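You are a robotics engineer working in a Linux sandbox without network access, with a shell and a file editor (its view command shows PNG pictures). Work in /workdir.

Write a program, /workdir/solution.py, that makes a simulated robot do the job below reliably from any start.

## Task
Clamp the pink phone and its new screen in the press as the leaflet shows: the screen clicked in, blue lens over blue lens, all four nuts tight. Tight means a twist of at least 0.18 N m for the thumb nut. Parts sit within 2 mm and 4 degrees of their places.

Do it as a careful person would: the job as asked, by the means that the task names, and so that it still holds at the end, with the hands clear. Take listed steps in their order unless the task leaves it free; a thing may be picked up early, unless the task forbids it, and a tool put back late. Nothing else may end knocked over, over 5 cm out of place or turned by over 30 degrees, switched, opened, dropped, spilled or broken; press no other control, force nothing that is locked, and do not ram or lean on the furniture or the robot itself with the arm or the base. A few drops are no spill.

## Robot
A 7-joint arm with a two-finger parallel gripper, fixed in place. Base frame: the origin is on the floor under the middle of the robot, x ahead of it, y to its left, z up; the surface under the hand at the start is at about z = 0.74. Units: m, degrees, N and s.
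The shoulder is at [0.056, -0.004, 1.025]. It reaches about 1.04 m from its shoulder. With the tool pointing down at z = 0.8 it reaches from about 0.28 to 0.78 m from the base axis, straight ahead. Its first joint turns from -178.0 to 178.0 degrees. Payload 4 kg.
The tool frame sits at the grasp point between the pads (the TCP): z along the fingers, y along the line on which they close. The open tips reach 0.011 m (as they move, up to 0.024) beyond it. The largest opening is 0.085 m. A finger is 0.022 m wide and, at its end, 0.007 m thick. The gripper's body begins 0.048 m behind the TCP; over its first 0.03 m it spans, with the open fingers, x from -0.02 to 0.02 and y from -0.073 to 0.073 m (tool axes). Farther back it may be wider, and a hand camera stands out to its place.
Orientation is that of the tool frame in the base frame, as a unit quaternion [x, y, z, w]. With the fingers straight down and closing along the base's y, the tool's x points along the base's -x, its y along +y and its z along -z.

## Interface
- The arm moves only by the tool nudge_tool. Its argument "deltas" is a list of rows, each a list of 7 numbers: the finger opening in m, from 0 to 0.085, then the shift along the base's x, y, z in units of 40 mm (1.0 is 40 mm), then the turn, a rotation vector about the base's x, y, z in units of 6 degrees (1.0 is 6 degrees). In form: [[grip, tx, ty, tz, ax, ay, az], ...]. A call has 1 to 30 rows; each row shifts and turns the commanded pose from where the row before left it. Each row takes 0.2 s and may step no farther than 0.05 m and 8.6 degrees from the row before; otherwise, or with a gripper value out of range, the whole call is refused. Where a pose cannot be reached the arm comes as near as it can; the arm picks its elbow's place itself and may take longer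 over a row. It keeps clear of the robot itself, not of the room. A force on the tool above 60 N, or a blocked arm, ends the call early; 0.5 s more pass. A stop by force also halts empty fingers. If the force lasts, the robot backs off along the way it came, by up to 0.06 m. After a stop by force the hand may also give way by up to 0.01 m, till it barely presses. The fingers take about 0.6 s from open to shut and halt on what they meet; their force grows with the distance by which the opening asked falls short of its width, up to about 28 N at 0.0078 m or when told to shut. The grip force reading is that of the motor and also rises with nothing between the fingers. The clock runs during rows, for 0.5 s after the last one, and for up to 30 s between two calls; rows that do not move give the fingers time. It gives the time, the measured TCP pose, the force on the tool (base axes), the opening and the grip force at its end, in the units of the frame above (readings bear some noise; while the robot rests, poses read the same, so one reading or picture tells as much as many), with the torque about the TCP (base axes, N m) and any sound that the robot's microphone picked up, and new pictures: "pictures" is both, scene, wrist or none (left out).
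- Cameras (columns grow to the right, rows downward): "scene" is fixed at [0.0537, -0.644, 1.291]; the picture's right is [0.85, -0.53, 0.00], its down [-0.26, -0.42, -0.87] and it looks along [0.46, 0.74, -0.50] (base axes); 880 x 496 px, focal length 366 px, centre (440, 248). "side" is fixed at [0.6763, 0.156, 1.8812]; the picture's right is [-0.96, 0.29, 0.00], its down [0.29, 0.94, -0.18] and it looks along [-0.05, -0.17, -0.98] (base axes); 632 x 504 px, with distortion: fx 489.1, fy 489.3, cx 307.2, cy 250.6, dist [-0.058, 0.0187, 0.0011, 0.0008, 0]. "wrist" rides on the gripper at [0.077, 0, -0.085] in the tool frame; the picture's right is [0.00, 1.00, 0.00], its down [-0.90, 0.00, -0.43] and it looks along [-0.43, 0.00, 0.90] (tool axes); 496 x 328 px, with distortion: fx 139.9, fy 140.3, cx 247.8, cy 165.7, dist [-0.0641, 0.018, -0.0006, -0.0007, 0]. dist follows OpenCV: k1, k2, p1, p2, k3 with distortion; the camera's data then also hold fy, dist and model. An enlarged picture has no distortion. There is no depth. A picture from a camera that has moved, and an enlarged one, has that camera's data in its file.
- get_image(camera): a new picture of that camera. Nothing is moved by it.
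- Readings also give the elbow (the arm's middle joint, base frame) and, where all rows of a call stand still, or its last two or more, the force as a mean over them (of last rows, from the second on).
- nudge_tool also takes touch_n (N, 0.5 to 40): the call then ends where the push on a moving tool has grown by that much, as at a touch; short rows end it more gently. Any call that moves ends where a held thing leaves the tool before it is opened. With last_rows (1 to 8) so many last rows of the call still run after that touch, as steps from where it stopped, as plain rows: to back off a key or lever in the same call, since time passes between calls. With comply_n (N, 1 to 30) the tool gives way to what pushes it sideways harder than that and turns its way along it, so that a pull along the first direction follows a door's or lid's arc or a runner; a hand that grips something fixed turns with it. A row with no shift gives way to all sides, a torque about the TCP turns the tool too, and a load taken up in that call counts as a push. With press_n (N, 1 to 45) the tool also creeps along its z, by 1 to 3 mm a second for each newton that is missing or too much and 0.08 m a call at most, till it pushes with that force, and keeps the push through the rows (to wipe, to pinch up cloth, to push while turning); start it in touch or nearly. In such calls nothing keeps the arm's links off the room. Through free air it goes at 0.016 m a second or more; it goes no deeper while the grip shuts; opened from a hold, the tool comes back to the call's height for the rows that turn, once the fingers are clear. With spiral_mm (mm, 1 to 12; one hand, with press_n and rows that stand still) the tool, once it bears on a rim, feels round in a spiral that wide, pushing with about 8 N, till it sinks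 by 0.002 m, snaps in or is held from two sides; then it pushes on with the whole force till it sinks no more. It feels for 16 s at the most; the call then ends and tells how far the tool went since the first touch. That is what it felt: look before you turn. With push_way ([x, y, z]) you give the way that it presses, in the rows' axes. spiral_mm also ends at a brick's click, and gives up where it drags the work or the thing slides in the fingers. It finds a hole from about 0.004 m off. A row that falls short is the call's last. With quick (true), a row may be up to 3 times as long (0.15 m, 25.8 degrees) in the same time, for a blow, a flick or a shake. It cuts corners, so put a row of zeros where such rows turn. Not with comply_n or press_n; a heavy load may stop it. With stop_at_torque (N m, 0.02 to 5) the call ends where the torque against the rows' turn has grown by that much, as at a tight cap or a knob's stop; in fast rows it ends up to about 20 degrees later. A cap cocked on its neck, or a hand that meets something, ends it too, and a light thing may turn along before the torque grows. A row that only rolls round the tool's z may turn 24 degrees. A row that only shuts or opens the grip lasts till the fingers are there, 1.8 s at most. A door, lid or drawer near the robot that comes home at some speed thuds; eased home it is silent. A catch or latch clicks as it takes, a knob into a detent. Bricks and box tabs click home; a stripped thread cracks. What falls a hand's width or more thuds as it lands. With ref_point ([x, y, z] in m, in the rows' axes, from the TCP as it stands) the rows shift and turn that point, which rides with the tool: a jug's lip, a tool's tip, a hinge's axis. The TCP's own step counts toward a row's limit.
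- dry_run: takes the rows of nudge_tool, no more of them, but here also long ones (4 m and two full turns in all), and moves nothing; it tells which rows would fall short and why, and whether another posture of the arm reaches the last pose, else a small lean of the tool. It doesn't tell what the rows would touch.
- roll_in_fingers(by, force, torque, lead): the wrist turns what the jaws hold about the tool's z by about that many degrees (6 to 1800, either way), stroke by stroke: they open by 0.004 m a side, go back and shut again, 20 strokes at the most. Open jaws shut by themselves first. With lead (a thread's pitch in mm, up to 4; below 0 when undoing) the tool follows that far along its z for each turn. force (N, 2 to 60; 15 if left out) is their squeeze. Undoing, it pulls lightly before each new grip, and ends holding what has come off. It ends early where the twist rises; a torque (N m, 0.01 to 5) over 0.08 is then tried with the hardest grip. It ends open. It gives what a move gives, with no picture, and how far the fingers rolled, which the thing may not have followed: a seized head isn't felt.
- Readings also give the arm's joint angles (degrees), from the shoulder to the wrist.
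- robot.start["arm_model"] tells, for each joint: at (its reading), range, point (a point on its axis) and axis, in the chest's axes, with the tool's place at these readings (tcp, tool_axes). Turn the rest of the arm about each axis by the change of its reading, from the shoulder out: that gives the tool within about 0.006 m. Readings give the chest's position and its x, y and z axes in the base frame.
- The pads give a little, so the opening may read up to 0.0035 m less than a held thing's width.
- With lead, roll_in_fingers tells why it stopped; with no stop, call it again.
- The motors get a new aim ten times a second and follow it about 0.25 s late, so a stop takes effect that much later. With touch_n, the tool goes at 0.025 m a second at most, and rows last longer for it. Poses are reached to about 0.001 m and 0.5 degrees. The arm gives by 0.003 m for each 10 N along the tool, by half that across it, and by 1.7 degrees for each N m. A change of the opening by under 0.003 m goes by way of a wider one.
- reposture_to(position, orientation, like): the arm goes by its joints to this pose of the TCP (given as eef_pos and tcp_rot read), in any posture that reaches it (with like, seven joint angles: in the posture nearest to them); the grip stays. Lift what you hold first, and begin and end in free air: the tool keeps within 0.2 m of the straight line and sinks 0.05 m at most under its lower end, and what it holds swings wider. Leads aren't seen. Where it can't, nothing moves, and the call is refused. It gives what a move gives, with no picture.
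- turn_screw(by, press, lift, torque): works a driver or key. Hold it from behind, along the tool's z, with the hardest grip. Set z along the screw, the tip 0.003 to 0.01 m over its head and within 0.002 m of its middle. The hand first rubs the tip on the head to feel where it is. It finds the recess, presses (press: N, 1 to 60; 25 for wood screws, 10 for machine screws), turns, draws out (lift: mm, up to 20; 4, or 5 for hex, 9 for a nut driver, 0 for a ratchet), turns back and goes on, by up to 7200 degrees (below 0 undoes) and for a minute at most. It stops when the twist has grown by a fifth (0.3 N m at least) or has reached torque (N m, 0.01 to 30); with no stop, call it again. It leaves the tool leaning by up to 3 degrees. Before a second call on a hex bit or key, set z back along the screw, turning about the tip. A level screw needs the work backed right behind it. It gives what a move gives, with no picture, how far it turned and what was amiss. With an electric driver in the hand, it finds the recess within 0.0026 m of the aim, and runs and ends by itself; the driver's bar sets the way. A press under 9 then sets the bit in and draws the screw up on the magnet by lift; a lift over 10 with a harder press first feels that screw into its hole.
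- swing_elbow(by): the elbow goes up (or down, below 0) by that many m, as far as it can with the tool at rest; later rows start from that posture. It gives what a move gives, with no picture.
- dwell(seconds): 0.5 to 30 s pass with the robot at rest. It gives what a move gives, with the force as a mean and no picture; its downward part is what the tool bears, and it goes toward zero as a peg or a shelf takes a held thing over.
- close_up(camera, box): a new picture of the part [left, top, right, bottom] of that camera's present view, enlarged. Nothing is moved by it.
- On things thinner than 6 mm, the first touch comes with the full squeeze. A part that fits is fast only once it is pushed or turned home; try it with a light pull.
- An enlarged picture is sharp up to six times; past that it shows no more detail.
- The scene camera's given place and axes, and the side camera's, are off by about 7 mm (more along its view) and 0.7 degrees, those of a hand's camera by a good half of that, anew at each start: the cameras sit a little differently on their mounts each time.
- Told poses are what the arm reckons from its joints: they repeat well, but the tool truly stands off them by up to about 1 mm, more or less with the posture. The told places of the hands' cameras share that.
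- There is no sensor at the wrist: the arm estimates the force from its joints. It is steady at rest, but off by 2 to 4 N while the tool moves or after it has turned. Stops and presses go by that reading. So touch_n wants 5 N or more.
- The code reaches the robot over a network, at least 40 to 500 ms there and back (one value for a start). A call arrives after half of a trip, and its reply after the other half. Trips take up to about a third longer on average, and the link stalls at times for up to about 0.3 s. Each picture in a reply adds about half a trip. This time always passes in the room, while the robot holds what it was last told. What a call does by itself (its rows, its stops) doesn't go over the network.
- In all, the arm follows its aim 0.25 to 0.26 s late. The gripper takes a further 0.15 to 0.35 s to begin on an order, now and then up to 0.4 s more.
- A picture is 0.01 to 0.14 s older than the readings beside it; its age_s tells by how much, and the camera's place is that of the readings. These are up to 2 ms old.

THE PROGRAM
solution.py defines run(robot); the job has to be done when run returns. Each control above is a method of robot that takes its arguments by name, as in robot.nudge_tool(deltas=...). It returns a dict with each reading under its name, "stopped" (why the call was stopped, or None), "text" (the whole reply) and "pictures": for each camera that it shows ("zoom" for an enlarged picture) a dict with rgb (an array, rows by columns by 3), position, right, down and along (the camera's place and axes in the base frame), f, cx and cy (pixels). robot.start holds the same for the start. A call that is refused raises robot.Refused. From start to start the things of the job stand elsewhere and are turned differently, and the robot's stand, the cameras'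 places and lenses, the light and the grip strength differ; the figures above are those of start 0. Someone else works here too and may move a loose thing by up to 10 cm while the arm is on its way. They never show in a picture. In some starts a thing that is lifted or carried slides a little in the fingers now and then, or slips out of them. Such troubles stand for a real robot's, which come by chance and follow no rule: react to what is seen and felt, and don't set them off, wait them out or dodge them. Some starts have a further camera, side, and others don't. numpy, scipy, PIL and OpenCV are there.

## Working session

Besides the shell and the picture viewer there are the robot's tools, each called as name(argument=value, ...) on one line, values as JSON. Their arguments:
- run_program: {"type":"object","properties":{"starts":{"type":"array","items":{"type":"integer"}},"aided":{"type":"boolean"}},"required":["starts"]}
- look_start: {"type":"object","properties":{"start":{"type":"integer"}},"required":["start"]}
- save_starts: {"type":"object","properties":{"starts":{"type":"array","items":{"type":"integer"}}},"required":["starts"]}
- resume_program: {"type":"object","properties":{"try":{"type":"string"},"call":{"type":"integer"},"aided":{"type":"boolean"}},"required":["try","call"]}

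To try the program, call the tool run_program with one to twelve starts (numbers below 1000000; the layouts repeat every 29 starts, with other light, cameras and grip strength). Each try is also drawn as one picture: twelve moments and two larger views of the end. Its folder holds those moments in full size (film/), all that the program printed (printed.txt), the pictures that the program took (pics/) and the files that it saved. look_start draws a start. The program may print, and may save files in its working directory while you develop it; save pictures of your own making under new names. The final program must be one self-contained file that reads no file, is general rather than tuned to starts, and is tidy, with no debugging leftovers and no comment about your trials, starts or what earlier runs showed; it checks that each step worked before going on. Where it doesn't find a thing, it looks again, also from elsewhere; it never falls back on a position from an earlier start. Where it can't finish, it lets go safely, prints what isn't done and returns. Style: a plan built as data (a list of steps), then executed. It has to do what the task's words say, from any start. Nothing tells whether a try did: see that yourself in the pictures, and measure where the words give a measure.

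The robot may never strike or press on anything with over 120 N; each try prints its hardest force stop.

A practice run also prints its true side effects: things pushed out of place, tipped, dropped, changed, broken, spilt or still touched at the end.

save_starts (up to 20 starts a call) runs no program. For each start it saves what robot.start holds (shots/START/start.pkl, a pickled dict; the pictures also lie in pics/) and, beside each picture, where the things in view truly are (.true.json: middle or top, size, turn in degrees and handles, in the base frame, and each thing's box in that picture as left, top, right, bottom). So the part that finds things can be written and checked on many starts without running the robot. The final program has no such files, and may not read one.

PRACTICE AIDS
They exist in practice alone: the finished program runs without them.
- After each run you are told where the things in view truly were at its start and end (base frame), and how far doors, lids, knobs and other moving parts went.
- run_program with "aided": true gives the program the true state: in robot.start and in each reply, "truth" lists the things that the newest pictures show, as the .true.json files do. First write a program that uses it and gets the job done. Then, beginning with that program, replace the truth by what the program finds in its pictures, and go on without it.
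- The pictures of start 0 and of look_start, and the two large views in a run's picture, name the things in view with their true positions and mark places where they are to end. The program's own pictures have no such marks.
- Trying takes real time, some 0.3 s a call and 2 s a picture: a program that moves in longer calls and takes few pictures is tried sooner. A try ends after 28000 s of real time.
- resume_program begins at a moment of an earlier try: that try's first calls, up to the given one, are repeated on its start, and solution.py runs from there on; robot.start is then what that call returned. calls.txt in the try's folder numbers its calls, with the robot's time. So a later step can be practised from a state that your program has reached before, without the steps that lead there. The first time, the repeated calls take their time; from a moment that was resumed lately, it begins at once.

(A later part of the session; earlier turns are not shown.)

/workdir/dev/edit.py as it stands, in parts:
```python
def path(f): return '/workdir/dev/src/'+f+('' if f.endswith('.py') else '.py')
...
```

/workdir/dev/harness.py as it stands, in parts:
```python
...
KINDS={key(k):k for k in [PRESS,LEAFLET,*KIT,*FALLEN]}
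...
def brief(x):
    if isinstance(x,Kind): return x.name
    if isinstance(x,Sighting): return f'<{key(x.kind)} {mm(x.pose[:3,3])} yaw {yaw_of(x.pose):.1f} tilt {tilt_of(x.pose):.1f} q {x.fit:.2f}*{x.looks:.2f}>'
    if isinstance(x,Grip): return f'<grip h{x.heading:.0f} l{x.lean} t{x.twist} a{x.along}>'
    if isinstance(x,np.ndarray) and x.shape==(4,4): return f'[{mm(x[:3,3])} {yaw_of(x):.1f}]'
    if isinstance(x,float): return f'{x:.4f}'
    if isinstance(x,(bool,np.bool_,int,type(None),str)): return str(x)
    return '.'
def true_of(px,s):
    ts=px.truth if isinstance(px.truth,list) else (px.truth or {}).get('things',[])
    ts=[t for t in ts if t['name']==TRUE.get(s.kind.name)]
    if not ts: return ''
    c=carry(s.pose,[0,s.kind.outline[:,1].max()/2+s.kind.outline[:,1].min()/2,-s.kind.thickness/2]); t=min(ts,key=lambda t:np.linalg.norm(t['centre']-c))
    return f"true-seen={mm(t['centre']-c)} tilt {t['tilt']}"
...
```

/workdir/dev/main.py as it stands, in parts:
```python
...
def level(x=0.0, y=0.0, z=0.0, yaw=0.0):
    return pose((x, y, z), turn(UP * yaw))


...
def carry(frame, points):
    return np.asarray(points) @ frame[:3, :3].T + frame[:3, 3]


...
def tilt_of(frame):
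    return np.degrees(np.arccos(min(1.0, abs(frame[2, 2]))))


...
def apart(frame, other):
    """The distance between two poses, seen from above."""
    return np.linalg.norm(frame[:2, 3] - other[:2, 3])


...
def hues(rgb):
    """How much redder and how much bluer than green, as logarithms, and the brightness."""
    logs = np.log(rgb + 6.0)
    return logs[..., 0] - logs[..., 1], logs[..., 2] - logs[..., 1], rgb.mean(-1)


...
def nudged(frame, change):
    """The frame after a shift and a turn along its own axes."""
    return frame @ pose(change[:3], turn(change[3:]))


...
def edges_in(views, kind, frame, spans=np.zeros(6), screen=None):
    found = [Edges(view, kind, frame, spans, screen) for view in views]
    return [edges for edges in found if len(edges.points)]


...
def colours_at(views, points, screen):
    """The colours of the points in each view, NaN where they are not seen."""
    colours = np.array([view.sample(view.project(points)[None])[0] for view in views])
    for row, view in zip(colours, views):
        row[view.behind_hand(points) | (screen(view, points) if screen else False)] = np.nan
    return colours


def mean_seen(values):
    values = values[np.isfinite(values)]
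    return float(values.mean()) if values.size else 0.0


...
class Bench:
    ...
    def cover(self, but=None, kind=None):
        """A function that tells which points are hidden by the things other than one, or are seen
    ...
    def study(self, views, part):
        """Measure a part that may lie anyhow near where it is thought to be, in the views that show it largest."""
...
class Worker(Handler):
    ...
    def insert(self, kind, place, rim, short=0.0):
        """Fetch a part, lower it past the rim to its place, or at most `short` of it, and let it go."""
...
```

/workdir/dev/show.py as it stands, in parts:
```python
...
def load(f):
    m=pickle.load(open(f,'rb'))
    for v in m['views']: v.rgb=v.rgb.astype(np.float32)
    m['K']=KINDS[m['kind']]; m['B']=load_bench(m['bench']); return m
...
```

```bash
cd /workdir/dev; cat src/00_head.py src/10_geom.py src/20_arm.py src/30_cam.py
```

```text
"""Clamp a phone and its new screen in the screen press, in the order of the leaflet.

The hand camera surveys the table and is calibrated on the press. Each part is then measured by its
edges before it is gripped, again in the fingers together with the press, and once more after it has
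been let go. Lengths are in m, angles in degrees; poses are 4 x 4 matrices.
"""
from dataclasses import dataclass, replace
from itertools import cycle, product

import cv2
import numpy as np
from scipy.ndimage import gaussian_filter1d, maximum_filter1d
from scipy.optimize import least_squares
from scipy.spatial.transform import Rotation


# ---------------------------------------------------------------- poses

UP = np.array([0.0, 0.0, 1.0])


class Trouble(Exception):
    """A step did not work out."""


def turn(vector):
    return Rotation.from_rotvec(vector, degrees=True).as_matrix()


def turn_of(matrix):
    return Rotation.from_matrix(matrix[:3, :3]).as_rotvec(degrees=True)


def pose(position=(0, 0, 0), rotation=np.eye(3)):
    result = np.eye(4)
    result[:3, :3], result[:3, 3] = rotation, position
    return result


def level(x=0.0, y=0.0, z=0.0, yaw=0.0):
    return pose((x, y, z), turn(UP * yaw))


def shifted(frame, by):
    return pose(frame[:3, 3] + by, frame[:3, :3])


def inverse(frame):
    return pose(-frame[:3, :3].T @ frame[:3, 3], frame[:3, :3].T)


def carry(frame, points):
    return np.asarray(points) @ frame[:3, :3].T + frame[:3, 3]


def yaw_of(frame):
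    return np.degrees(np.arctan2(frame[1, 0], frame[0, 0]))


def tilt_of(frame):
    return np.degrees(np.arccos(min(1.0, abs(frame[2, 2]))))


def wrap(angle, period=360.0):
    return (angle + period / 2) % period - period / 2


def gap(frame, other):
    """Shift and rotation vector, in base axes, that take one pose to the other."""
    return other[:3, 3] - frame[:3, 3], turn_of(other[:3, :3] @ frame[:3, :3].T)


def apart(frame, other):
    """The distance between two poses, seen from above."""
    return np.linalg.norm(frame[:2, 3] - other[:2, 3])


def between(frame, other, share):
    shift, rotation = gap(frame, other)
    return pose(frame[:3, 3] + share * shift, turn(share * rotation) @ frame[:3, :3])


def ramp(value, low, high):
    return np.clip((value - low) / (high - low), 0.0, 1.0)


# ---------------------------------------------------------------- the arm

FINGERS_DOWN = pose(rotation=np.diag([1.0, -1.0, -1.0]))    # with the camera on the +x side
WIDEST = 0.085
ROLL_LIMIT = 150.0      # keeps the last joint off its end


def tip_reach(opening):
    """How far the finger tips stand beyond the TCP; they swing on links as they close."""
    link = 0.05715
    return 0.0241 - link + np.sqrt(link ** 2 - (opening / 2 - 0.0055) ** 2)


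def hand_boxes(opening):
    """The hand as boxes (lowest corner, highest corner) in the tool frame, the fingers' first."""
    tip, inner = tip_reach(opening), opening / 2
    boxes = []
    for half, near, far, back, front in ((0.011, inner, inner + 0.008, tip - 0.02, tip),
                                         (0.012, inner, inner + 0.015, tip - 0.045, tip - 0.02),
                                         (0.020, inner / 2, inner + 0.032, -0.08, tip - 0.042)):
        boxes += [((-half, near, back), (half, far, front)), ((-half, -far, back), (half, -near, front))]
    boxes += [((-0.020, -0.066, -0.10), (0.020, 0.066, -0.048)),     # palm and knuckles
              ((-0.045, -0.047, -0.31), (0.045, 0.047, -0.065)),     # wrist
              ((0.030, -0.047, -0.18), (0.100, 0.047, -0.065))]      # camera
    return np.array(boxes)


class Arm:
    """Moves the tool by rows and keeps track of the commanded pose."""

    def __init__(self, robot):
        self.robot = robot
        self.reading = robot.start
        self.aim = self.pose
        self.grip = WIDEST
        self.heard = ""
        model = robot.start["arm_model"]
        joints = np.array(model["point"]) @ np.array(robot.start["chest axes"]) + robot.start["chest position"]
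        self.shoulder = np.array([*joints[0][:2], joints[1][2]])
        self.hand_length = np.linalg.norm(np.subtract(model["tcp"], model["point"][5]))
        self.upper_arm, self.forearm = np.linalg.norm(np.diff(joints[1:6:2], axis=0), axis=1)

    @property
    def pose(self):
        return pose(self.reading["eef_pos"], Rotation.from_quat(self.reading["tcp_rot"]).as_matrix())

    @property
    def opening(self):
        return self.reading["grip_width"]

    def wrist(self, tool):
        return tool[:3, 3] - self.hand_length * tool[:3, 2]

    def bearing(self, point):
        return np.degrees(np.arctan2(point[1] - self.shoulder[1], point[0] - self.shoulder[0]))

    def split(self, tool):
        """The tool's lean from straight down (a rotation vector) and its heading from the arm's bearing."""
        axis = np.cross(-UP, tool[:3, 2])
        sine = np.linalg.norm(axis)
        lean = axis / max(sine, 1e-9) * np.degrees(np.arctan2(sine, -tool[2, 2]))
        return lean, wrap(yaw_of(turn(-lean) @ tool[:3, :3]) - self.bearing(self.wrist(tool)))

    def can_reach(self, tool):
        """Whether the arm gets there with its wrist neither straight, nor folded or rolled to its end."""
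        span = self.wrist(tool) - self.shoulder
        far, out = np.linalg.norm(span), np.linalg.norm(span[:2])
        if far > self.upper_arm + self.forearm - 0.018 or out < 0.25:
            return False
        ahead, aside, up = tool[:3, 2] @ turn(UP * self.bearing(self.wrist(tool)))
        sag = np.arccos((far ** 2 + self.forearm ** 2 - self.upper_arm ** 2) / (2 * far * self.forearm))
        bend = np.degrees(np.arctan2(span[2], out) - sag - np.arctan2(up, ahead))
        return 5 < bend < 112 and abs(self.split(tool)[1]) + np.degrees(np.arcsin(abs(aside))) < ROLL_LIMIT

    def command(self, name, **arguments):
        """Any call after which the commanded pose is to be taken as the measured one."""
        self.reading = getattr(self.robot, name)(**arguments)
        self.aim = self.pose
        self.heard += str(self.reading.get("heard", ""))
        return self.reading

    def reposture(self, tool):
        """Go to this pose by the joints, with the elbow up and the wrist bent down."""
        self.command("reposture_to", position=tool[:3, 3].tolist(),
                     orientation=Rotation.from_matrix(tool[:3, :3]).as_quat().tolist(),
                     like=[self.bearing(tool[:3, 3]), 35, 0, 60, 0, 80, 90])

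    def follow(self, poses, **options):
        """Go through the poses, one row each. Returns why the arm stopped short, or None."""
        for first in range(0, len(poses), 30):
            path = [self.aim, *poses[first:first + 30]]
            rows = [[self.grip, *(shift / 0.04).tolist(), *(rotation / 6).tolist()]
                    for shift, rotation in map(gap, path, path[1:])]
            self.reading = self.robot.nudge_tool(deltas=rows, **options)
            self.aim, stopped = path[-1], self.reading["stopped"]
            self.heard += str(self.reading.get("heard", ""))
            if stopped and "on the row's line" in stopped:
                self.aim = min((between(start, end, share) for start, end in zip(path, path[1:])
                                for share in np.linspace(0, 1, 11)),
                               key=lambda frame: np.linalg.norm(gap(frame, self.pose)[0]))
                return stopped
            if stopped or any(key.startswith("out of reach") for key in self.reading):
                self.aim = self.pose
                return stopped or "out of reach"
        return None

    def line(self, target, step=0.02, **options):
        shift, rotation = gap(self.aim, target)
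        count = max(1, int(np.ceil(max(np.linalg.norm(shift) / step, np.linalg.norm(rotation) / 5))))
        return self.follow([between(self.aim, target, (row + 1) / count) for row in range(count)], **options)

    def rest(self, rows=2, **options):
        return self.follow([self.aim] * rows, **options)

    def lift(self, by, step=0.01):
        return self.line(shifted(self.aim, UP * by), step)

    def lower(self, height, step=0.001, touch_n=6):
        """Go straight down to that height or till the tool bears, going on after a graze; True if it bears."""
        for _ in range(8):
            before = self.pose[2, 3]
            if not self.line(shifted(self.aim, UP * (height - self.aim[2, 3])), step, touch_n=touch_n):
                return False
            if before - self.pose[2, 3] < 0.0006:
                break
        return True

    def trim(self):
        """In free air, take up half of the difference between the measured and the commanded pose."""
        self.aim = between(self.aim, self.pose, 0.5)

    def settle(self, target, radius, within=0.0004):
        """Come so near the target that no point within the radius is off by more; the joints stick a little."""
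        stopped = self.line(target, 0.005, touch_n=10)
        for attempt in range(12):
            shift, rotation = gap(self.pose, target)
            off = max(np.linalg.norm(shift[:2]) + radius * abs(np.radians(rotation[2])), abs(shift[2]) * 0.7)
            if stopped or off < within * (1 + attempt / 10):
                break
            self.trim()
            stopped = self.line(target)
        return stopped

        self.grip = float(np.clip(opening, 0.0, WIDEST))
        self.rest(3)

    def sweep_path(self, stations, step=0.04):
        """Poses through the stations with the wrist on straight lines, the hand rolling the way its joint allows."""
        poses, roll = [], self.reading["joint angles"][6]
        for start, target in zip(stations, stations[1:]):
            (lean0, heading0), (lean1, heading1) = self.split(start), self.split(target)
            heading0 = roll + wrap(heading0 - roll)
            roll = heading0 + wrap(heading1 - heading0) if np.allclose(start[:3, :3], target[:3, :3]) else heading1
            wrist0, wrist1 = self.wrist(start), self.wrist(target)
            yaw0, yaw1 = heading0 + self.bearing(wrist0), roll + self.bearing(wrist1)
            tipping = np.linalg.norm(lean1 - lean0)
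            size = max(np.linalg.norm(wrist1 - wrist0) + self.hand_length * np.radians(tipping),
                       (abs(yaw1 - yaw0) + tipping) * 0.005)
            count = max(1, int(np.ceil(size / step)))
            for part in (np.arange(count) + 0.5) / count:
                rotation = turn(lean0 + part * (lean1 - lean0)) @ turn(UP * (yaw0 + part * (yaw1 - yaw0)))
                rotation = rotation @ FINGERS_DOWN[:3, :3]
                poses.append(pose(wrist0 + part * (wrist1 - wrist0) + self.hand_length * rotation[:, 2], rotation))
            poses.append(target)
        return poses

    def sweep(self, target):
        return self.follow(self.sweep_path([self.aim, target]))

# ---------------------------------------------------------------- the hand camera

def camera_pose(picture):
    axes = np.array([picture["right"], picture["down"], picture["along"]]).T
    return pose(picture["position"], Rotation.from_matrix(axes).as_matrix())


class Camera:
    """The hand camera; `error` is how it truly sits against its told place."""

    def __init__(self, robot, arm):
        self.robot, self.arm = robot, arm
        self.lens = robot.start["pictures"]["wrist"]
        self.mount = inverse(arm.pose) @ camera_pose(self.lens)
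        self.error = np.eye(4)

    def shoot(self, box):
        height, width = self.lens["rgb"].shape[:2]
        box = np.clip(np.round(box), 0, (width, height, width, height))
        picture = self.robot.close_up(camera="wrist", box=[int(edge) for edge in box])["pictures"]["zoom"]
        return View(picture, self, self.arm.opening)

    def look_at(self, points, margin=0.01):
        """An enlarged picture that holds the points."""
        local = carry(inverse(self.arm.pose @ self.mount @ self.error), points)
        depth = np.maximum(local[:, 2:], 0.03)
        pixels = local[:, :2] / depth * self.lens["f"] + (self.lens["cx"], self.lens["cy"])
        border = margin / depth * self.lens["f"]
        size = np.array(self.lens["rgb"].shape[1::-1])
        low, high = np.clip((pixels - border).min(0), 0, size), np.clip((pixels + border).max(0), 0, size)
        half = size / 2 * max(((high - low) / size).max(), 1 / 6)
        middle = np.clip((low + high) / 2, half, size - half)
        return self.shoot((*(middle - half), *(middle + half)))

    def look_wide(self):
        """Most of the view beyond the finger tips."""
        height, width = self.lens["rgb"].shape[:2]
        return self.shoot((0.17 * width, 0, 0.83 * width, 0.62 * height))

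    def tool_for(self, position, rotation):
        """The pose of the tool, so turned, that puts the camera at this position."""
        return pose(position - rotation @ self.mount[:3, 3], rotation)


class View:
    """One picture with the place it was taken from."""

    def __init__(self, picture, camera, opening):
        self.rgb = np.ascontiguousarray(picture["rgb"][..., :3], np.float32)
        self.told, self.camera, self.opening = camera_pose(picture), camera, opening
        self.tool = self.told @ inverse(camera.mount)
        self.focal, self.centre = picture["f"], np.array([picture["cx"], picture["cy"]]) - 0.5

    @property
    def eye(self):
        return (self.told @ self.camera.error)[:3, 3]

    def project(self, points):
        local = carry(inverse(self.told @ self.camera.error), points)
        return local[..., :2] / np.maximum(local[..., 2:], 1e-3) * self.focal + self.centre

    def sample(self, pixels):
        """Colours at a two-dimensional array of pixels; NaN outside the picture."""
        pixels = np.clip(pixels, -10, 5000).astype(np.float32)
        return cv2.remap(self.rgb, pixels, None, cv2.INTER_LINEAR, borderValue=(np.nan,) * 3)

    def hidden_by(self, frame, boxes, points):
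        """Which points lie behind or in any of the boxes, which are given in that frame."""
        eye, points = carry(inverse(frame), self.eye), carry(inverse(frame), points)
        hidden = np.zeros(points.shape[:-1], bool)
        for low, high in boxes:
            first, second = (low - eye) / (points - eye + 1e-12), (high - eye) / (points - eye + 1e-12)
            enter, leave = np.minimum(first, second).max(-1), np.maximum(first, second).min(-1)
            hidden |= (enter < leave) & (enter < 1) & (leave > 0)
        return hidden

    def behind_hand(self, points):
        return self.hidden_by(self.tool, hand_boxes(self.opening)[:7], points)
```

```bash
cd /workdir/dev; cat src/40_kinds.py
```

```text
# ---------------------------------------------------------------- what the things look like

def hues(rgb):
    """How much redder and how much bluer than green, as logarithms, and the brightness."""
    logs = np.log(rgb + 6.0)
    return logs[..., 0] - logs[..., 1], logs[..., 2] - logs[..., 1], rgb.mean(-1)


def purple(red, blue, _):
    return ramp(red, -0.05, 0.12) * ramp(blue, 0.18, 0.35)


def pink(red, blue, _):
    return ramp(red, 0.08, 0.25) * ramp(blue, -0.2, -0.05) * ramp(red - blue, -0.1, 0.05)


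def orange(red, blue, _):
    return ramp(red, 0.1, 0.25) * ramp(-blue, 0.2, 0.45)


def brass(red, blue, light):
    glare = 0.8 * ramp(light, 225, 245)
    return np.maximum(ramp(-blue, 0.1, 0.35) * ramp(red, -0.2, -0.05) * ramp(-red, -0.5, -0.38), glare)


def azure(red, blue, light):
    return ramp(blue - red, 0.64, 0.84) * ramp(light, 25, 45)


def grey(red, blue, light):
    return ramp(-np.hypot(red, blue), -0.4, -0.22) * ramp(light, 35, 60)


def white(red, blue, light):
    return grey(red, blue, light) * ramp(light, 50, 110)


def black(red, blue, light):
    return ramp(-light, -85, -45) * ramp(red - blue, -0.7, -0.4)


def charcoal(red, blue, light):
    return ramp(-light, -110, -75) * ramp(-np.hypot(red, blue), -0.38, -0.25)


def rectangle(length, width, corner=0.0, at=(0.0, 0.0)):
    """Anticlockwise, with the corners cut off."""
    x, y = length / 2, width / 2
    half = [(x, corner - y), (x, y - corner), (x - corner, y), (corner - x, y)]
    return np.array(half + [(-u, -v) for u, v in half]) + at


def circle(radius, at=(0.0, 0.0), sides=16):
    angles = (np.arange(sides) + 0.5) * 2 * np.pi / sides
    return radius * np.c_[np.cos(angles), np.sin(angles)] + at


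def edge_points(polygon, spacing):
    """Points on a polygon's sides, but for a rectangle's cut corners, with the direction of each side."""
    points, ways = [], []
    for start, end in zip(polygon, np.roll(polygon, -1, 0)):
        length = np.linalg.norm(end - start)
        if length < 1e-6 or (len(polygon) == 8 and np.abs(end - start).min() > 1e-6):
            continue
        count = max(1, round(length / spacing))
        points += [start + (end - start) * (index + 0.5) / count for index in range(count)]
        ways += [(end - start) / length] * count
    return np.pad(points, ((0, 0), (0, 1))), np.pad(ways, ((0, 0), (0, 1)))


def points_inside(polygon, spacing):
    low, high = polygon.min(0), polygon.max(0)
    grid = np.mgrid[low[0] + spacing / 2:high[0]:spacing, low[1] + spacing / 2:high[1]:spacing].reshape(2, -1).T
    contour = (polygon * 1000).astype(np.float32)
    keep = [cv2.pointPolygonTest(contour, tuple(point * 1000), False) > 0 for point in grid]
    return np.pad(grid[keep], ((0, 0), (0, 1)))


@dataclass(eq=False)
class Kind:
    """A flat-topped thing. Its frame lies in its top face, with x along its length."""
    name: str
    outline: np.ndarray
    thickness: float
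    colour: object                  # of the top face along its edges
    period: float = 180.0           # the turn after which its outline repeats
    cutouts: tuple = ()             # holes and dark fields in the top face
    marks: tuple = ()               # (polygon, depth) of what shows in a recess
    patch: tuple = None             # (polygon, colour) by which it is told, if not the whole face
    lens: bool = False              # whether it has a blue lens at its +x end
    grips: tuple = ()               # (heading of the hand on it, width between the fingers)
    hang: float = 0.0               # how far it is to hang below the finger tips
    slope: float = 0.0              # of a face that leans back
    blocks: tuple = ()              # (lowest, highest) corners of the areas that make it up, if not one
    rests: float = 0.0              # how high above the table it is laid out
    dip: float = 0.0                # how much lower its top is between its ends
    upright: object = None          # the kind that this one is, fallen over
    rolls: tuple = (0.0,)           # turns about its x that then bring it a face nearer to upright
    lean: float = 0.0               # of the hand that takes it, to leave room for such a turn

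    def __post_init__(self):
        self.upright = self.upright or self
        self.radius = np.linalg.norm(self.outline, axis=1).max()
        self.patch = self.patch or (self.outline, self.colour)
        self.boxes = np.array([((*low, -self.thickness), (*high, 0.0))
                               for low, high in self.blocks or [(self.outline.min(0), self.outline.max(0))]])
        self.rim = edge_points(self.outline, self.radius / 28)
        points, ways, lids, roles = zip(*self.edges(self.radius / 28))
        counts, tilt = [len(piece) for piece in points], turn((self.slope, 0, 0)).T
        self.points, self.ways = np.vstack(points) @ tilt, np.vstack(ways) @ tilt
        self.lids, self.role = np.repeat(lids, counts, 0) @ tilt, np.repeat(roles, counts)
        self.walls = np.cross(self.ways, self.lids)
        self.patch_points = self.on_top(points_inside(self.patch[0], self.radius / 10)) @ tilt
        self.face = points_inside(self.outline, min(0.01, self.radius / 12)) @ tilt
        self.solid = np.vstack([self.points, self.face])

    def on_top(self, points):
        return points - UP * self.dip * (np.abs(points[:, :1]) < 0.8 * self.radius)

    def edges(self, spacing):
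        """For each edge: its points, their directions, the normal of the face that it bounds, and its role."""
        rim, ways = self.rim
        edges = [(self.on_top(rim), ways, UP, "top")]
        if self.thickness:
            edges.append((rim[::2] - UP * self.thickness, ways[::2], UP, "foot"))
        edges += [(*edge_points(cutout[::-1], spacing * 1.5), UP, "cutout") for cutout in self.cutouts]
        for polygon, depth in self.marks:
            points, ways = edge_points(polygon, spacing)
            edges.append((points - UP * depth, ways, UP, "mark"))
        return edges


class Wheel(Kind):
    """A nut that stands on the rim of its head, with its collar towards +y."""

    def edges(self, spacing):
        edges = []
        for side, collar in ((-1, 0.0), (1, NUT_COLLAR)):
            end = pose((0, side * NUT_HEAD / 2, -self.thickness / 2), turn((-90 * side, 0, 0)))
            for polygon, rise, role in ((NUT.outline, 0.0, "round"), (NUT.cutouts[0], collar, "mark")):
                points, ways = edge_points(polygon, spacing)
                edges.append((carry(end, points + UP * rise), ways @ end[:3, :3].T, end[:3, 2], role))
        return edges


def across(width):
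    return (0.0, width), (180.0, width)


SLAB = rectangle(0.136, 0.059, 0.009)
SPACER = 0.011
PIN_X, PIN_Y, PIN_HEIGHT = 0.0786, 0.022, 0.014
STUD_X, STUD_Y, STUD_HEIGHT = 0.036, 0.047, 0.052
THREAD_PITCH = 0.001
NUT_HEAD, NUT_COLLAR, NUT_WIDTH = 0.009, 0.005, 0.0251

PRESS = Kind("press", rectangle(0.226, 0.124, 0.007), 0.014, grey)
LEAFLET = Kind("leaflet", rectangle(0.42, 0.322, 0.005, at=(0.0, 0.161)), 0.0, white, 360.0, slope=55.0)
STOP = Kind("end stop",
            np.array([(-0.0381, -0.01), (0.0381, -0.01), (0.0381, 0.024), (0.0315, 0.024), (0.0301, 0.022),
                      (0.0301, 0.01), (-0.0301, 0.01), (-0.0301, 0.022), (-0.0315, 0.024), (-0.0381, 0.024)]),
            0.024, purple, 360.0, cutouts=(circle(0.0033, (-PIN_Y, 0)), circle(0.0033, (PIN_Y, 0))),
            grips=(*across(0.020), (90.0, 0.0762), (-90.0, 0.0762)), hang=0.006,
            blocks=(((-0.0381, -0.01), (0.0381, 0.01)), ((-0.0381, 0.01), (-0.0301, 0.024)),
                    ((0.0301, 0.01), (0.0381, 0.024))))
BED = Kind("silicone bed", SLAB, 0.006, azure, grips=across(0.059), hang=0.001, rests=SPACER)
PHONE = Kind("phone", SLAB, 0.008, pink, lens=True, patch=(rectangle(0.044, 0.046, at=(0.033, 0)), charcoal),
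             marks=((rectangle(0.1324, 0.0557, 0.009), 0.001), (rectangle(0.062, 0.046, at=(-0.022, 0)), 0.001)),
             grips=BED.grips, hang=0.0015, rests=SPACER)
DISPLAY = rectangle(0.1084, 0.0510)
SCREEN = Kind("screen", rectangle(0.1334, 0.0563, 0.008), 0.0025, white, cutouts=(DISPLAY,), lens=True,
              patch=(DISPLAY, black), grips=across(0.056), hang=-0.0017, rests=SPACER)
PAD = Kind("pressing pad", SLAB, 0.007, orange, grips=BED.grips, hang=0.0015, rests=SPACER)
PLATE = Kind("pressure plate", SLAB, 0.008, grey, grips=BED.grips, hang=0.0015, rests=SPACER)
BAR = Kind("cross bar", rectangle(0.1136, 0.0177, 0.003), 0.010, black,
           cutouts=(circle(0.0035, (-STUD_Y, 0)), circle(0.0035, (STUD_Y, 0))),
           grips=across(0.018), hang=0.002, rests=SPACER)
NUT = Kind("thumb nut", circle(0.013, sides=12), NUT_HEAD + NUT_COLLAR, brass, 30.0, cutouts=(circle(0.0033),),
           grips=tuple((way, NUT_WIDTH) for way in range(0, 360, 30)), hang=0.003)

STOP_ON_EARS = Kind("end stop", rectangle(0.0762, 0.024), 0.034, purple, grips=(*STOP.grips[2:], *across(0.024)),
                    hang=0.02, upright=STOP, rolls=(75.0, -75.0), lean=-30.0)
STOP_ON_BACK = replace(STOP_ON_EARS, dip=0.014, hang=0.009)
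BAR_ON_EDGE = Kind("cross bar", rectangle(0.1136, 0.010), 0.0177, black, grips=across(0.010), hang=0.009,
                   upright=BAR, rolls=(55.0, -55.0))
NUT_ON_HEAD = replace(NUT, thickness=NUT_HEAD, cutouts=(), marks=((circle(0.0033)[::-1], -NUT_COLLAR),),
                      grips=NUT.grips[3::6] + NUT.grips[::6], rolls=(80.0, -80.0), lean=-30.0)
NUT_ON_RIM = Wheel("thumb nut", rectangle(NUT_WIDTH, NUT.thickness, at=(0, NUT_COLLAR / 2)), NUT_WIDTH, brass, 360.0,
                   patch=(rectangle(0.011, 0.003, at=(0, 0.008)), brass), dip=NUT_WIDTH / 2,
                   grips=((-90.0, NUT_WIDTH), (90.0, NUT_WIDTH)), hang=0.007, upright=NUT, rolls=(-75.0,), lean=-24.0)
FALLEN = (STOP_ON_EARS, STOP_ON_BACK, BAR_ON_EDGE, NUT_ON_HEAD, NUT_ON_RIM)


def attitudes(kind):
    """The ways in which a part of this kind may lie."""
    return [kind.upright, *(other for other in FALLEN if other.upright is kind.upright)]
```

```bash
cd /workdir/dev; cat edit.py; cat > /tmp/t_flat.py <<'E'
import sys; sys.path.insert(0,'/workdir/dev')
import os; os.chdir('/workdir/dev')
from show import *
import glob
cv2.setNumThreads(1)
for f in sys.argv[1:]:
    m=load('/workdir/runs/'+f+'.pkl'); b=m['B']
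    K=KINDS[m.get('was',m['kind'])]
    part=min((p for p in b.loose+b.seated if p.kind.upright is K.upright),key=lambda p:apart(p.pose,m['guess']))
    part.kind,part.pose=K,m['guess']
    orig=b.remeasure
    log=[]
    def rem(*a,**k):
        s=orig(*a,**k); log.append(s); return s
    b.remeasure=rem
    s=b.study(m['views'],part)
    class PX: truth=m['truth']
    print(f,'->',brief(s),true_of(PX,s))
    for x in sorted(log,key=lambda s:-s.quality)[:12]: print('    ',brief(x),'Q=%.2f tilt=%.1f'%(x.quality,tilt_of(x.pose)))
    flat=[x for x in log if tilt_of(x.pose)<2]
    if flat:
        x=max(flat,key=lambda s:s.quality); print('  best flat',brief(x),'Q=%.2f'%x.quality)
E
OMP_NUM_THREADS=1 python3 /tmp/t_flat.py 029_start117/m071 029_start117/m073
```

```text
def path(f): return '/workdir/dev/src/'+f+('' if f.endswith('.py') else '.py')
def sub(f,a,b):
    f=path(f); s=open(f).read(); assert s.count(a)==1,(f,a,s.count(a)); open(f,'w').write(s.replace(a,b))
def swap(f,start,end,new):
    f=path(f); s=open(f).read(); a=s.index(start); b=s.index(end,a) if end else len(s); open(f,'w').write(s[:a]+new+s[b:])
029_start117/m071 -> <cross bar [743.9 -64.9 760.7] yaw 90.1 tilt 10.1 q 0.86*1.00> true-seen=[-0.7 -0.1  0.2] tilt 0
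     <cross bar [743.9 -64.9 760.7] yaw 90.1 tilt 10.1 q 0.86*1.00> Q=0.86 tilt=10.1
     <cross bar [744.1 -64.9 760.7] yaw 90.1 tilt 4.2 q 0.92*0.92> Q=0.85 tilt=4.2
     <cross bar [744.1 -64.9 760.8] yaw 90.1 tilt 4.2 q 0.92*0.92> Q=0.84 tilt=4.2
     <cross bar [744.1 -64.9 760.7] yaw 90.1 tilt 4.2 q 0.92*0.92> Q=0.84 tilt=4.2
     <cross bar [744.2 -64.9 760.8] yaw 90.1 tilt 1.9 q 0.93*0.82> Q=0.77 tilt=1.9
     <cross bar [744.2 -64.9 760.8] yaw 90.1 tilt 1.9 q 0.93*0.82> Q=0.77 tilt=1.9
     <cross bar [744.2 -64.9 760.8] yaw 90.1 tilt 1.9 q 0.93*0.82> Q=0.77 tilt=1.9
     <cross bar [744.2 -64.9 760.8] yaw 90.1 tilt 1.9 q 0.93*0.82> Q=0.77 tilt=1.9
     <cross bar [744.1 -64.6 761.2] yaw 89.9 tilt 1.6 q 0.80*0.82> Q=0.66 tilt=1.6
     <cross bar [744.3 -65.  760.9] yaw 90.1 tilt 0.8 q 0.94*0.63> Q=0.60 tilt=0.8
     <cross bar#2 [740.2 -65.8 762.3] yaw 89.9 tilt 7.6 q 0.70*1.00> Q=0.60 tilt=7.6
     <cross bar [744.3 -65.  760.9] yaw 90.1 tilt 0.8 q 0.94*0.63> Q=0.59 tilt=0.8
  best flat <cross bar [744.2 -64.9 760.8] yaw 90.1 tilt 1.9 q 0.93*0.82> Q=0.77
029_start117/m073 -> <cross bar [743.9 -64.8 761.2] yaw 89.9 tilt 10.4 q 0.92*0.98> true-seen=[-0.8 -0.2 -0.3] tilt 0
     <cross bar [743.9 -64.8 761.2] yaw 89.9 tilt 10.4 q 0.92*0.98> Q=0.90 tilt=10.4
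     <cross bar [744.  -64.7 760.3] yaw 90.1 tilt 5.6 q 0.93*0.79> Q=0.74 tilt=5.6
     <cross bar [744.  -64.7 760.4] yaw 90.0 tilt 12.3 q 0.90*0.79> Q=0.72 tilt=12.3
     <cross bar#2 [748.1 -64.5 760. ] yaw 90.1 tilt 1.5 q 0.75*1.00> Q=0.64 tilt=1.5
     <cross bar#2 [748.1 -64.5 760. ] yaw 90.1 tilt 1.5 q 0.75*1.00> Q=0.64 tilt=1.5
     <cross bar#2 [748.1 -64.5 759.9] yaw 90.1 tilt 1.5 q 0.73*1.00> Q=0.62 tilt=1.5
     <cross bar#2 [748.2 -64.4 759.9] yaw 90.1 tilt 0.1 q 0.71*1.00> Q=0.60 tilt=0.1
     <cross bar [744.2 -64.7 760.3] yaw 90.1 tilt 0.7 q 0.91*0.63> Q=0.57 tilt=0.7
     <cross bar [744.2 -64.7 760.3] yaw 90.1 tilt 0.8 q 0.91*0.63> Q=0.57 tilt=0.8
     <cross bar [744.2 -64.7 760.3] yaw 90.1 tilt 0.7 q 0.91*0.63> Q=0.57 tilt=0.7
     <cross bar [744.2 -64.7 760.3] yaw 90.0 tilt 0.2 q 0.91*0.62> Q=0.57 tilt=0.2
     <cross bar [744.2 -64.7 760.3] yaw 90.1 tilt 0.7 q 0.91*0.62> Q=0.57 tilt=0.7
  best flat <cross bar#2 [748.1 -64.5 760. ] yaw 90.1 tilt 1.5 q 0.75*1.00> Q=0.64
```

```bash
cd /workdir/dev; cat > /tmp/t_flat2.py <<'E'
import sys; sys.path.insert(0,'/workdir/dev')
import os; os.chdir('/workdir/dev')
from show import *
cv2.setNumThreads(1)
for f in sys.argv[1:]:
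    m=load('/workdir/runs/'+f+'.pkl'); b=m['B']
    K=KINDS[m.get('was',m['kind'])]
    part=min((p for p in b.loose+b.seated if p.kind.upright is K.upright),key=lambda p:apart(p.pose,m['guess']))
    part.kind,part.pose=K,m['guess']
    flat=level(0.7442,-0.0648,0.7605,90.1)
    for name,fr in (('flat',flat),('+10',nudged(flat,(0,0,0,10,0,0))),('-10',nudged(flat,(0,0,0,-10,0,0)))):
        screen=b.cover(part,K)
        for v in m['views']:
            found=edges_in([v],K,fr,screen=screen)
            col=colours_at([v],carry(fr,K.patch_points),screen)
            print(f,name,'eye',np.round(v.eye,3),'patch %.2f'%mean_seen(K.patch[1](*hues(col))),'rgb',np.nanmedian(col,(0,1)).round(),
              'within %.2f'%mean_seen(np.concatenate([e.within[e.tinted] for e in found])),
              'without %.2f'%mean_seen(np.concatenate([e.without[e.tinted] for e in found])),'n',sum(e.tinted.sum() for e in found))
E
OMP_NUM_THREADS=1 python3 /tmp/t_flat2.py 029_start117/m071 029_start117/m073
```

```text
029_start117/m071 flat eye [ 0.747 -0.14   0.9  ] patch 1.00 rgb [22. 22. 24.] within 1.00 without 0.57 n 144
029_start117/m071 flat eye [ 0.732 -0.078  0.94 ] patch 1.00 rgb [26. 25. 27.] within 1.00 without 0.77 n 97
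029_start117/m071 flat eye [ 0.677 -0.134  0.94 ] patch 1.00 rgb [17. 18. 19.] within 1.00 without 0.61 n 91
029_start117/m071 flat eye [ 0.721 -0.198  0.94 ] patch 1.00 rgb [22. 22. 24.] within 1.00 without 0.81 n 27
029_start117/m071 +10 eye [ 0.747 -0.14   0.9  ] patch 1.00 rgb [23. 22. 24.] within 1.00 without 0.85 n 91
029_start117/m071 +10 eye [ 0.732 -0.078  0.94 ] patch 1.00 rgb [26. 25. 27.] within 1.00 without 0.79 n 97
029_start117/m071 +10 eye [ 0.677 -0.134  0.94 ] patch 1.00 rgb [17. 19. 19.] within 1.00 without 0.61 n 91
029_start117/m071 +10 eye [ 0.721 -0.198  0.94 ] patch 1.00 rgb [22. 22. 23.] within 1.00 without 0.86 n 27
029_start117/m071 -10 eye [ 0.747 -0.14   0.9  ] patch 1.00 rgb [22. 22. 24.] within 1.00 without 0.41 n 91
029_start117/m071 -10 eye [ 0.732 -0.078  0.94 ] patch 1.00 rgb [26. 25. 27.] within 1.00 without 0.36 n 97
029_start117/m071 -10 eye [ 0.677 -0.134  0.94 ] patch 1.00 rgb [17. 18. 19.] within 1.00 without 0.61 n 91
029_start117/m071 -10 eye [ 0.721 -0.198  0.94 ] patch 1.00 rgb [22. 22. 24.] within 1.00 without 0.37 n 58
029_start117/m073 flat eye [ 0.728 -0.14   0.899] patch 1.00 rgb [13. 13. 14.] within 1.00 without 0.77 n 91
029_start117/m073 flat eye [ 0.714 -0.078  0.939] patch 1.00 rgb [13. 14. 15.] within 1.00 without 0.83 n 97
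029_start117/m073 flat eye [ 0.658 -0.133  0.939] patch 1.00 rgb [16. 16. 17.] within 1.00 without 0.44 n 91
029_start117/m073 flat eye [ 0.702 -0.198  0.939] patch 1.00 rgb [18. 19. 20.] within 1.00 without 0.53 n 69
029_start117/m073 +10 eye [ 0.728 -0.14   0.899] patch 1.00 rgb [13. 13. 14.] within 1.00 without 0.79 n 91
029_start117/m073 +10 eye [ 0.714 -0.078  0.939] patch 1.00 rgb [13. 14. 15.] within 1.00 without 0.83 n 97
029_start117/m073 +10 eye [ 0.658 -0.133  0.939] patch 1.00 rgb [16. 17. 17.] within 1.00 without 0.49 n 91
029_start117/m073 +10 eye [ 0.702 -0.198  0.939] patch 1.00 rgb [19. 19. 20.] within 1.00 without 0.53 n 69
029_start117/m073 -10 eye [ 0.728 -0.14   0.899] patch 1.00 rgb [13. 13. 14.] within 1.00 without 0.59 n 144
029_start117/m073 -10 eye [ 0.714 -0.078  0.939] patch 1.00 rgb [13. 14. 15.] within 1.00 without 0.68 n 150
029_start117/m073 -10 eye [ 0.658 -0.133  0.939] patch 1.00 rgb [16. 17. 17.] within 1.00 without 0.43 n 91
029_start117/m073 -10 eye [ 0.702 -0.198  0.939] patch 1.00 rgb [19. 19. 20.] within 1.00 without 0.54 n 66
```

```bash
cd /workdir/dev; cat show.py; cat harness.py | head -150; ls ../runs/029_start117 | head -30; ls ../runs/02[4-9]*/m*.pkl | wc -l
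```

```text
"""show.py OUT SCALE NCOLS file.pkl[:x0,y0,x1,y1] ... : fitted outlines over the pictures"""
import sys,pickle
from harness import *
from PIL import Image
def load(f):
    m=pickle.load(open(f,'rb'))
    for v in m['views']: v.rgb=v.rgb.astype(np.float32)
    m['K']=KINDS[m['kind']]; m['B']=load_bench(m['bench']); return m
def draw(v,items,sc,box=None,gain=1.0):
    h,w=v.rgb.shape[:2]; x0,y0,x1,y1=box or (0,0,w,h)
    im=cv2.resize(np.clip(v.rgb[y0:y1,x0:x1]*gain,0,255).astype(np.uint8),None,fx=sc,fy=sc,interpolation=cv2.INTER_CUBIC)
    for pts,col in items:
        for p in (v.project(pts)-(x0,y0)+0.5)*sc-0.5: cv2.circle(im,tuple(int(c) for c in np.rint(p*4)),4,col,-1,cv2.LINE_AA,2)
    return im
def sheet(ims,nc,out):
    H=max(i.shape[0] for i in ims); W=max(i.shape[1] for i in ims); M=np.zeros((H*((len(ims)-1)//nc+1),W*nc,3),np.uint8)
    for i,im in enumerate(ims): M[i//nc*H:i//nc*H+im.shape[0],i%nc*W:i%nc*W+im.shape[1]]=im
    Image.fromarray(M).save(out)
if __name__=='__main__':
    out,sc,nc=sys.argv[1],float(sys.argv[2]),int(sys.argv[3]); ims=[]
    for a in sys.argv[4:]:
        f,_,b=a.partition(':'); m=load(f); K=m['K']; v=m['views'][0]
        ims.append(draw(v,[(carry(m['pose'],K.points[K.role!='foot']),(0,255,0))],sc,tuple(map(int,b.split(','))) if b else None,min(2.5,max(1,100/v.rgb.mean()))))
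    sheet(ims,nc,out)
"""dev only: logging, state saving and resuming"""
import sys,pickle,time,traceback,copy,builtins
import numpy as np
import main
from main import *
np.set_printoptions(suppress=True,linewidth=200)
def key(k): return k.name if k.upright is k else f'{k.name}#{FALLEN.index(k)}'
KINDS={key(k):k for k in [PRESS,LEAFLET,*KIT,*FALLEN]}
TRUE={'end stop':'end stop','silicone bed':'silicone bed','phone':'pink phone body','screen':'white phone screen','pressing pad':'pressing pad','pressure plate':'pressure plate','cross bar':'cross bar','thumb nut':'thumb nut'}
def mm(v): return np.round(np.asarray(v)*1e3,1)
class Proxy:
    def __init__(s,robot,base=0): s.r=robot; s.start=robot.start; s.Refused=robot.Refused; s.n=base; s.log=open('trace.txt','w'); s.last=robot.start; s.truth=None; s.hook=None
    def say(s,*a): s.log.write(' '.join(str(x) for x in a)+'\n'); s.log.flush()
    def __getattr__(s,name):
        f=getattr(s.r,name)
        def call(**k):
            if s.hook: s.hook(name,k)
            r=f(**k); s.n+=1
            if r.get('truth'): s.truth=r['truth']
            a={x:(len(y) if x=='deltas' else y) for x,y in k.items() if x not in ('position','orientation','like','camera')}
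            if 'eef_pos' in r:
                s.last=r
                extra={x:y for x,y in r.items() if x not in ('time_s','eef_pos','tcp_rot','contact_force','torque','grip_width','gripper_force','joint angles','elbow','chest position','chest axes','text','pictures','stopped','truth','mean force') and not x.startswith('joints allow') and not x.startswith('stopped in')}
                a=' '.join(f'{x[:5]}={y}' for x,y in a.items())
                st=(r['stopped'] or '').replace('the force on the tool changed by as much as was asked','TOUCH').replace('stopped in ','')[:50].split('; the comm')[0]
                s.say(f"{s.n} {name[:5]} {a} t={r['time_s']} p={r['eef_pos']} F={r['contact_force']} w={r['grip_width']} j={np.round(r['joint angles']).astype(int).tolist()} {st} {extra or ''}".replace(', ',','))
            else: s.say(s.n,name,a.get('box',''))
            return r
        return call
class Cam: pass
def strip(view):
    v=copy.copy(view); v.camera=Cam(); v.camera.error=view.camera.error.copy(); v.camera.mount=view.camera.mount; v.rgb=v.rgb.astype(np.uint8); return v
def dump_bench(b):
    d=dict(vars(b)); 
    d['last']=[b.last] if b.last else []
    for k in ('loose','seated','known','blanks','last'): d[k]=[(key(p.kind),p.pose.copy(),p.fit,p.looks) for p in d[k]]
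    return d
def load_bench(d):
    b=Bench(); vars(b).update(d)
    for k in ('loose','seated','lost','known','blanks','last'): setattr(b,k,[Sighting(KINDS[n],P,f,l) for n,P,f,l in d.get(k,[])])
    b.last=next(iter(b.last if 'last' in d else [p for p in b.loose+b.lost if not p.quality]),None)
    return b
def brief(x):
    if isinstance(x,Kind): return x.name
    if isinstance(x,Sighting): return f'<{key(x.kind)} {mm(x.pose[:3,3])} yaw {yaw_of(x.pose):.1f} tilt {tilt_of(x.pose):.1f} q {x.fit:.2f}*{x.looks:.2f}>'
    if isinstance(x,Grip): return f'<grip h{x.heading:.0f} l{x.lean} t{x.twist} a{x.along}>'
    if isinstance(x,np.ndarray) and x.shape==(4,4): return f'[{mm(x[:3,3])} {yaw_of(x):.1f}]'
    if isinstance(x,float): return f'{x:.4f}'
    if isinstance(x,(bool,np.bool_,int,type(None),str)): return str(x)
    return '.'
def true_of(px,s):
    ts=px.truth if isinstance(px.truth,list) else (px.truth or {}).get('things',[])
    ts=[t for t in ts if t['name']==TRUE.get(s.kind.name)]
    if not ts: return ''
    c=carry(s.pose,[0,s.kind.outline[:,1].max()/2+s.kind.outline[:,1].min()/2,-s.kind.thickness/2]); t=min(ts,key=lambda t:np.linalg.norm(t['centre']-c))
    return f"true-seen={mm(t['centre']-c)} tilt {t['tilt']}"
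def setup(robot,state=None):
    st=pickle.load(open(state,'rb')) if state else None
    if st:
        for k in ('arm_model',): robot.start[k]=st['start'][k]
        robot.start['pictures']=dict(robot.start.get('pictures') or {}); robot.start['pictures']['wrist']=st['start']['pictures']['wrist']
    px=Proxy(robot,st['calls'] if st else 0); w=Worker(px)
    w.first=st['start'] if st else {k:robot.start[k] for k in ('arm_model','pictures')}
    if st:
        w.camera.error,w.camera.mount=st['error'],st['mount']; w.bench=load_bench(st['bench']); w.arm.grip=st['grip']
    orig=main.measure; w.records=[]
    def measure(views,kind,guess,spans,leeway,screen=None):
        r=orig(views,kind,guess,spans,leeway,screen)
        f=sys._getframe(1); who=f.f_code.co_name
        while who.startswith('<'): f=f.f_back; who=f.f_code.co_name
        callers=[x.name for x in traceback.extract_stack()]
        if not {'find','calibrate','take_stock','study'}&set(callers):
            d=inverse(guess)@r.pose
            px.say(f"   m{len(w.records):03d} {who} {kind.name} fit={r.fit:.2f} all={r.outline:.2f} looks={r.looks:.2f} d={mm(d[:3,3])} r={np.round(turn_of(d),1)} {true_of(px,r)}")
            pickle.dump(dict(views=[strip(v) for v in views],kind=key(kind),guess=guess,spans=spans,leeway=leeway,pose=r.pose,bench=dump_bench(w.bench)|dict(bare=None,cells=None),call=px.n,truth=px.truth),open(f'm{len(w.records):03d}.pkl','wb'))
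            w.records.append(0)
        return r
    main.measure=measure
    def wrap_method(cls,name):
        f=getattr(cls,name)
        def g(self,*a,**k):
            px.say(f' > {name}',*map(brief,a)); r=f(self,*a,**k)
            if r is not None: px.say(f' < {name}',brief(r))
            return r
        setattr(cls,name,g)
    for name in ('pick','put_aside','feel_top','coax','recover','let_go','seen_near','lies_home','push_clear','shove','line_up','locate','twist','look_round'):
        if hasattr(Worker,name): wrap_method(Worker,name)
    study=Bench.study
    def study_(self,views,part):
        t=time.process_time(); r=study(self,views,part)
        if 'take_stock' in [x.name for x in traceback.extract_stack()]: return r
        px.say(f"   m{len(w.records):03d} study {len(views)} views cpu {time.process_time()-t:.0f} {brief(r)} {true_of(px,r)}")
        pickle.dump(dict(views=[strip(v) for v in views],kind=key(r.kind),was=key(part.kind),guess=part.pose,pose=r.pose,bench=dump_bench(w.bench)|dict(bare=None,cells=None),call=px.n,truth=px.truth),open(f'm{len(w.records):03d}.pkl','wb')); w.records.append(0)
        return r
    Bench.study=study_
    ts=Bench.take_stock; w.stocks=0
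    def take_stock(self,views,*a):
        pickle.dump(dict(views=[strip(v) for v in views],bench=dump_bench(self),call=px.n,truth=px.truth,args=a),open(f'stock{w.stocks}.pkl','wb')); w.stocks+=1
        t=time.process_time(); ts(self,views,*a)
        px.say(f'   stock{w.stocks-1} cpu {time.process_time()-t:.0f} missing',[k.name for k in self.missing()])
        for p in self.loose: px.say('    ',brief(p),true_of(px,p))
    Bench.take_stock=take_stock
    return w,px
def save(w,px,name):
    pickle.dump(dict(start=w.first,calls=px.n,error=w.camera.error,mount=w.camera.mount,bench=dump_bench(w.bench),aim=w.arm.aim,grip=w.arm.grip),open(f'state_{name}.pkl','wb'))
def steps(robot,state=None,first=0,last=99,prepare=None):
    w,px=setup(robot,state); t0=time.time()
    if prepare: prepare(w,px)
    def log(*a): px.say('!!',*a); ('left the tool' in str(a[0])) or builtins.print(f'@{px.n}',str(a[0])[:90])
    main.print=log
    for i,step in enumerate(PLAN):
        if not first<=i<=last: continue
        px.say(f'== {i} {step[0]}')
        if not carry_out(px,w,*step): print('FAILED at',i); carry_out(px,w,'let go',Worker.recover); break
        save(w,px,i+1)
    else: print('DONE')
    px.say('heard',w.arm.heard)
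    print(f'real {time.time()-t0:.0f}s cpu {time.process_time():.0f}s')
    return w,px
def scene(w,px,at=None,r=35):
    at=w.bench.press[:3,3]+UP*0.02 if at is None else at
    sc=w.first['pictures']['scene']; p=carry(inverse(camera_pose(sc)),at); u,v=p[:2]/p[2]*sc['f']+(sc['cx'],sc['cy'])
    px.close_up(camera='scene',box=[int(u-r),int(v-r*0.6),int(u+r),int(v+r*0.55)])
def news(r):
    std=('time_s','eef_pos','tcp_rot','contact_force','torque','grip_width','gripper_force','joint angles','elbow','chest','joints allow','mean force')
    return [l for l in r['text'].split('\n') if not l.startswith(std)]
def which(robot):
    import glob
    p=np.array(robot.start['pictures']['scene']['position'])
    for f in glob.glob('/workdir/shots/*/start.pkl'):
        if np.allclose(pickle.load(open(f,'rb'))['pictures']['scene']['position'],p,atol=1e-5): return int(f.split('/')[-2])
    return -1
def injector(chance=0.45,kinds=None,window=(0.3,9.0),most=2,seed=0):
    """drop held parts at random moments"""
    def prepare(w,px):
        rng=np.random.default_rng(int(abs(px.start['pictures']['scene']['position'][0])*1e6)+seed)
        st=dict(part=None,at=None,count={}); raw=px.r
        class R:
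            Refused=raw.Refused
            def __getattr__(s,n): return getattr(raw,n)
            def nudge_tool(s,**k):
                now=px.last['time_s']
                if w.held is None: st['part']=None
                elif st['part'] is not w.held:
                    st['part']=w.held; key=(w.held.kind.name,len(w.bench.seated))
                    go=(kinds is None or w.held.kind in kinds) and st['count'].get(key,0)<most and rng.random()<chance*(0.5 if st['count'].get(key) else 1)
                    st['at']=now+rng.uniform(*window) if go else None; st['key']=key
                rows=k['deltas']
                if w.held is not None and st['at'] and len(k)==1 and now+0.2*len(rows)+0.7>st['at']:
                    i=int(np.clip((st['at']-now)/0.2,0,min(len(rows),26))); g=rows[0][0]; st['at']=None
calls.txt
film
film.png
m000.pkl
m001.pkl
m002.pkl
m003.pkl
m004.pkl
m005.pkl
m006.pkl
m007.pkl
m008.pkl
m009.pkl
m010.pkl
m011.pkl
m012.pkl
m013.pkl
m014.pkl
m015.pkl
m016.pkl
m017.pkl
m018.pkl
m019.pkl
m020.pkl
m021.pkl
m022.pkl
m023.pkl
m024.pkl
m025.pkl
m026.pkl
5604
```

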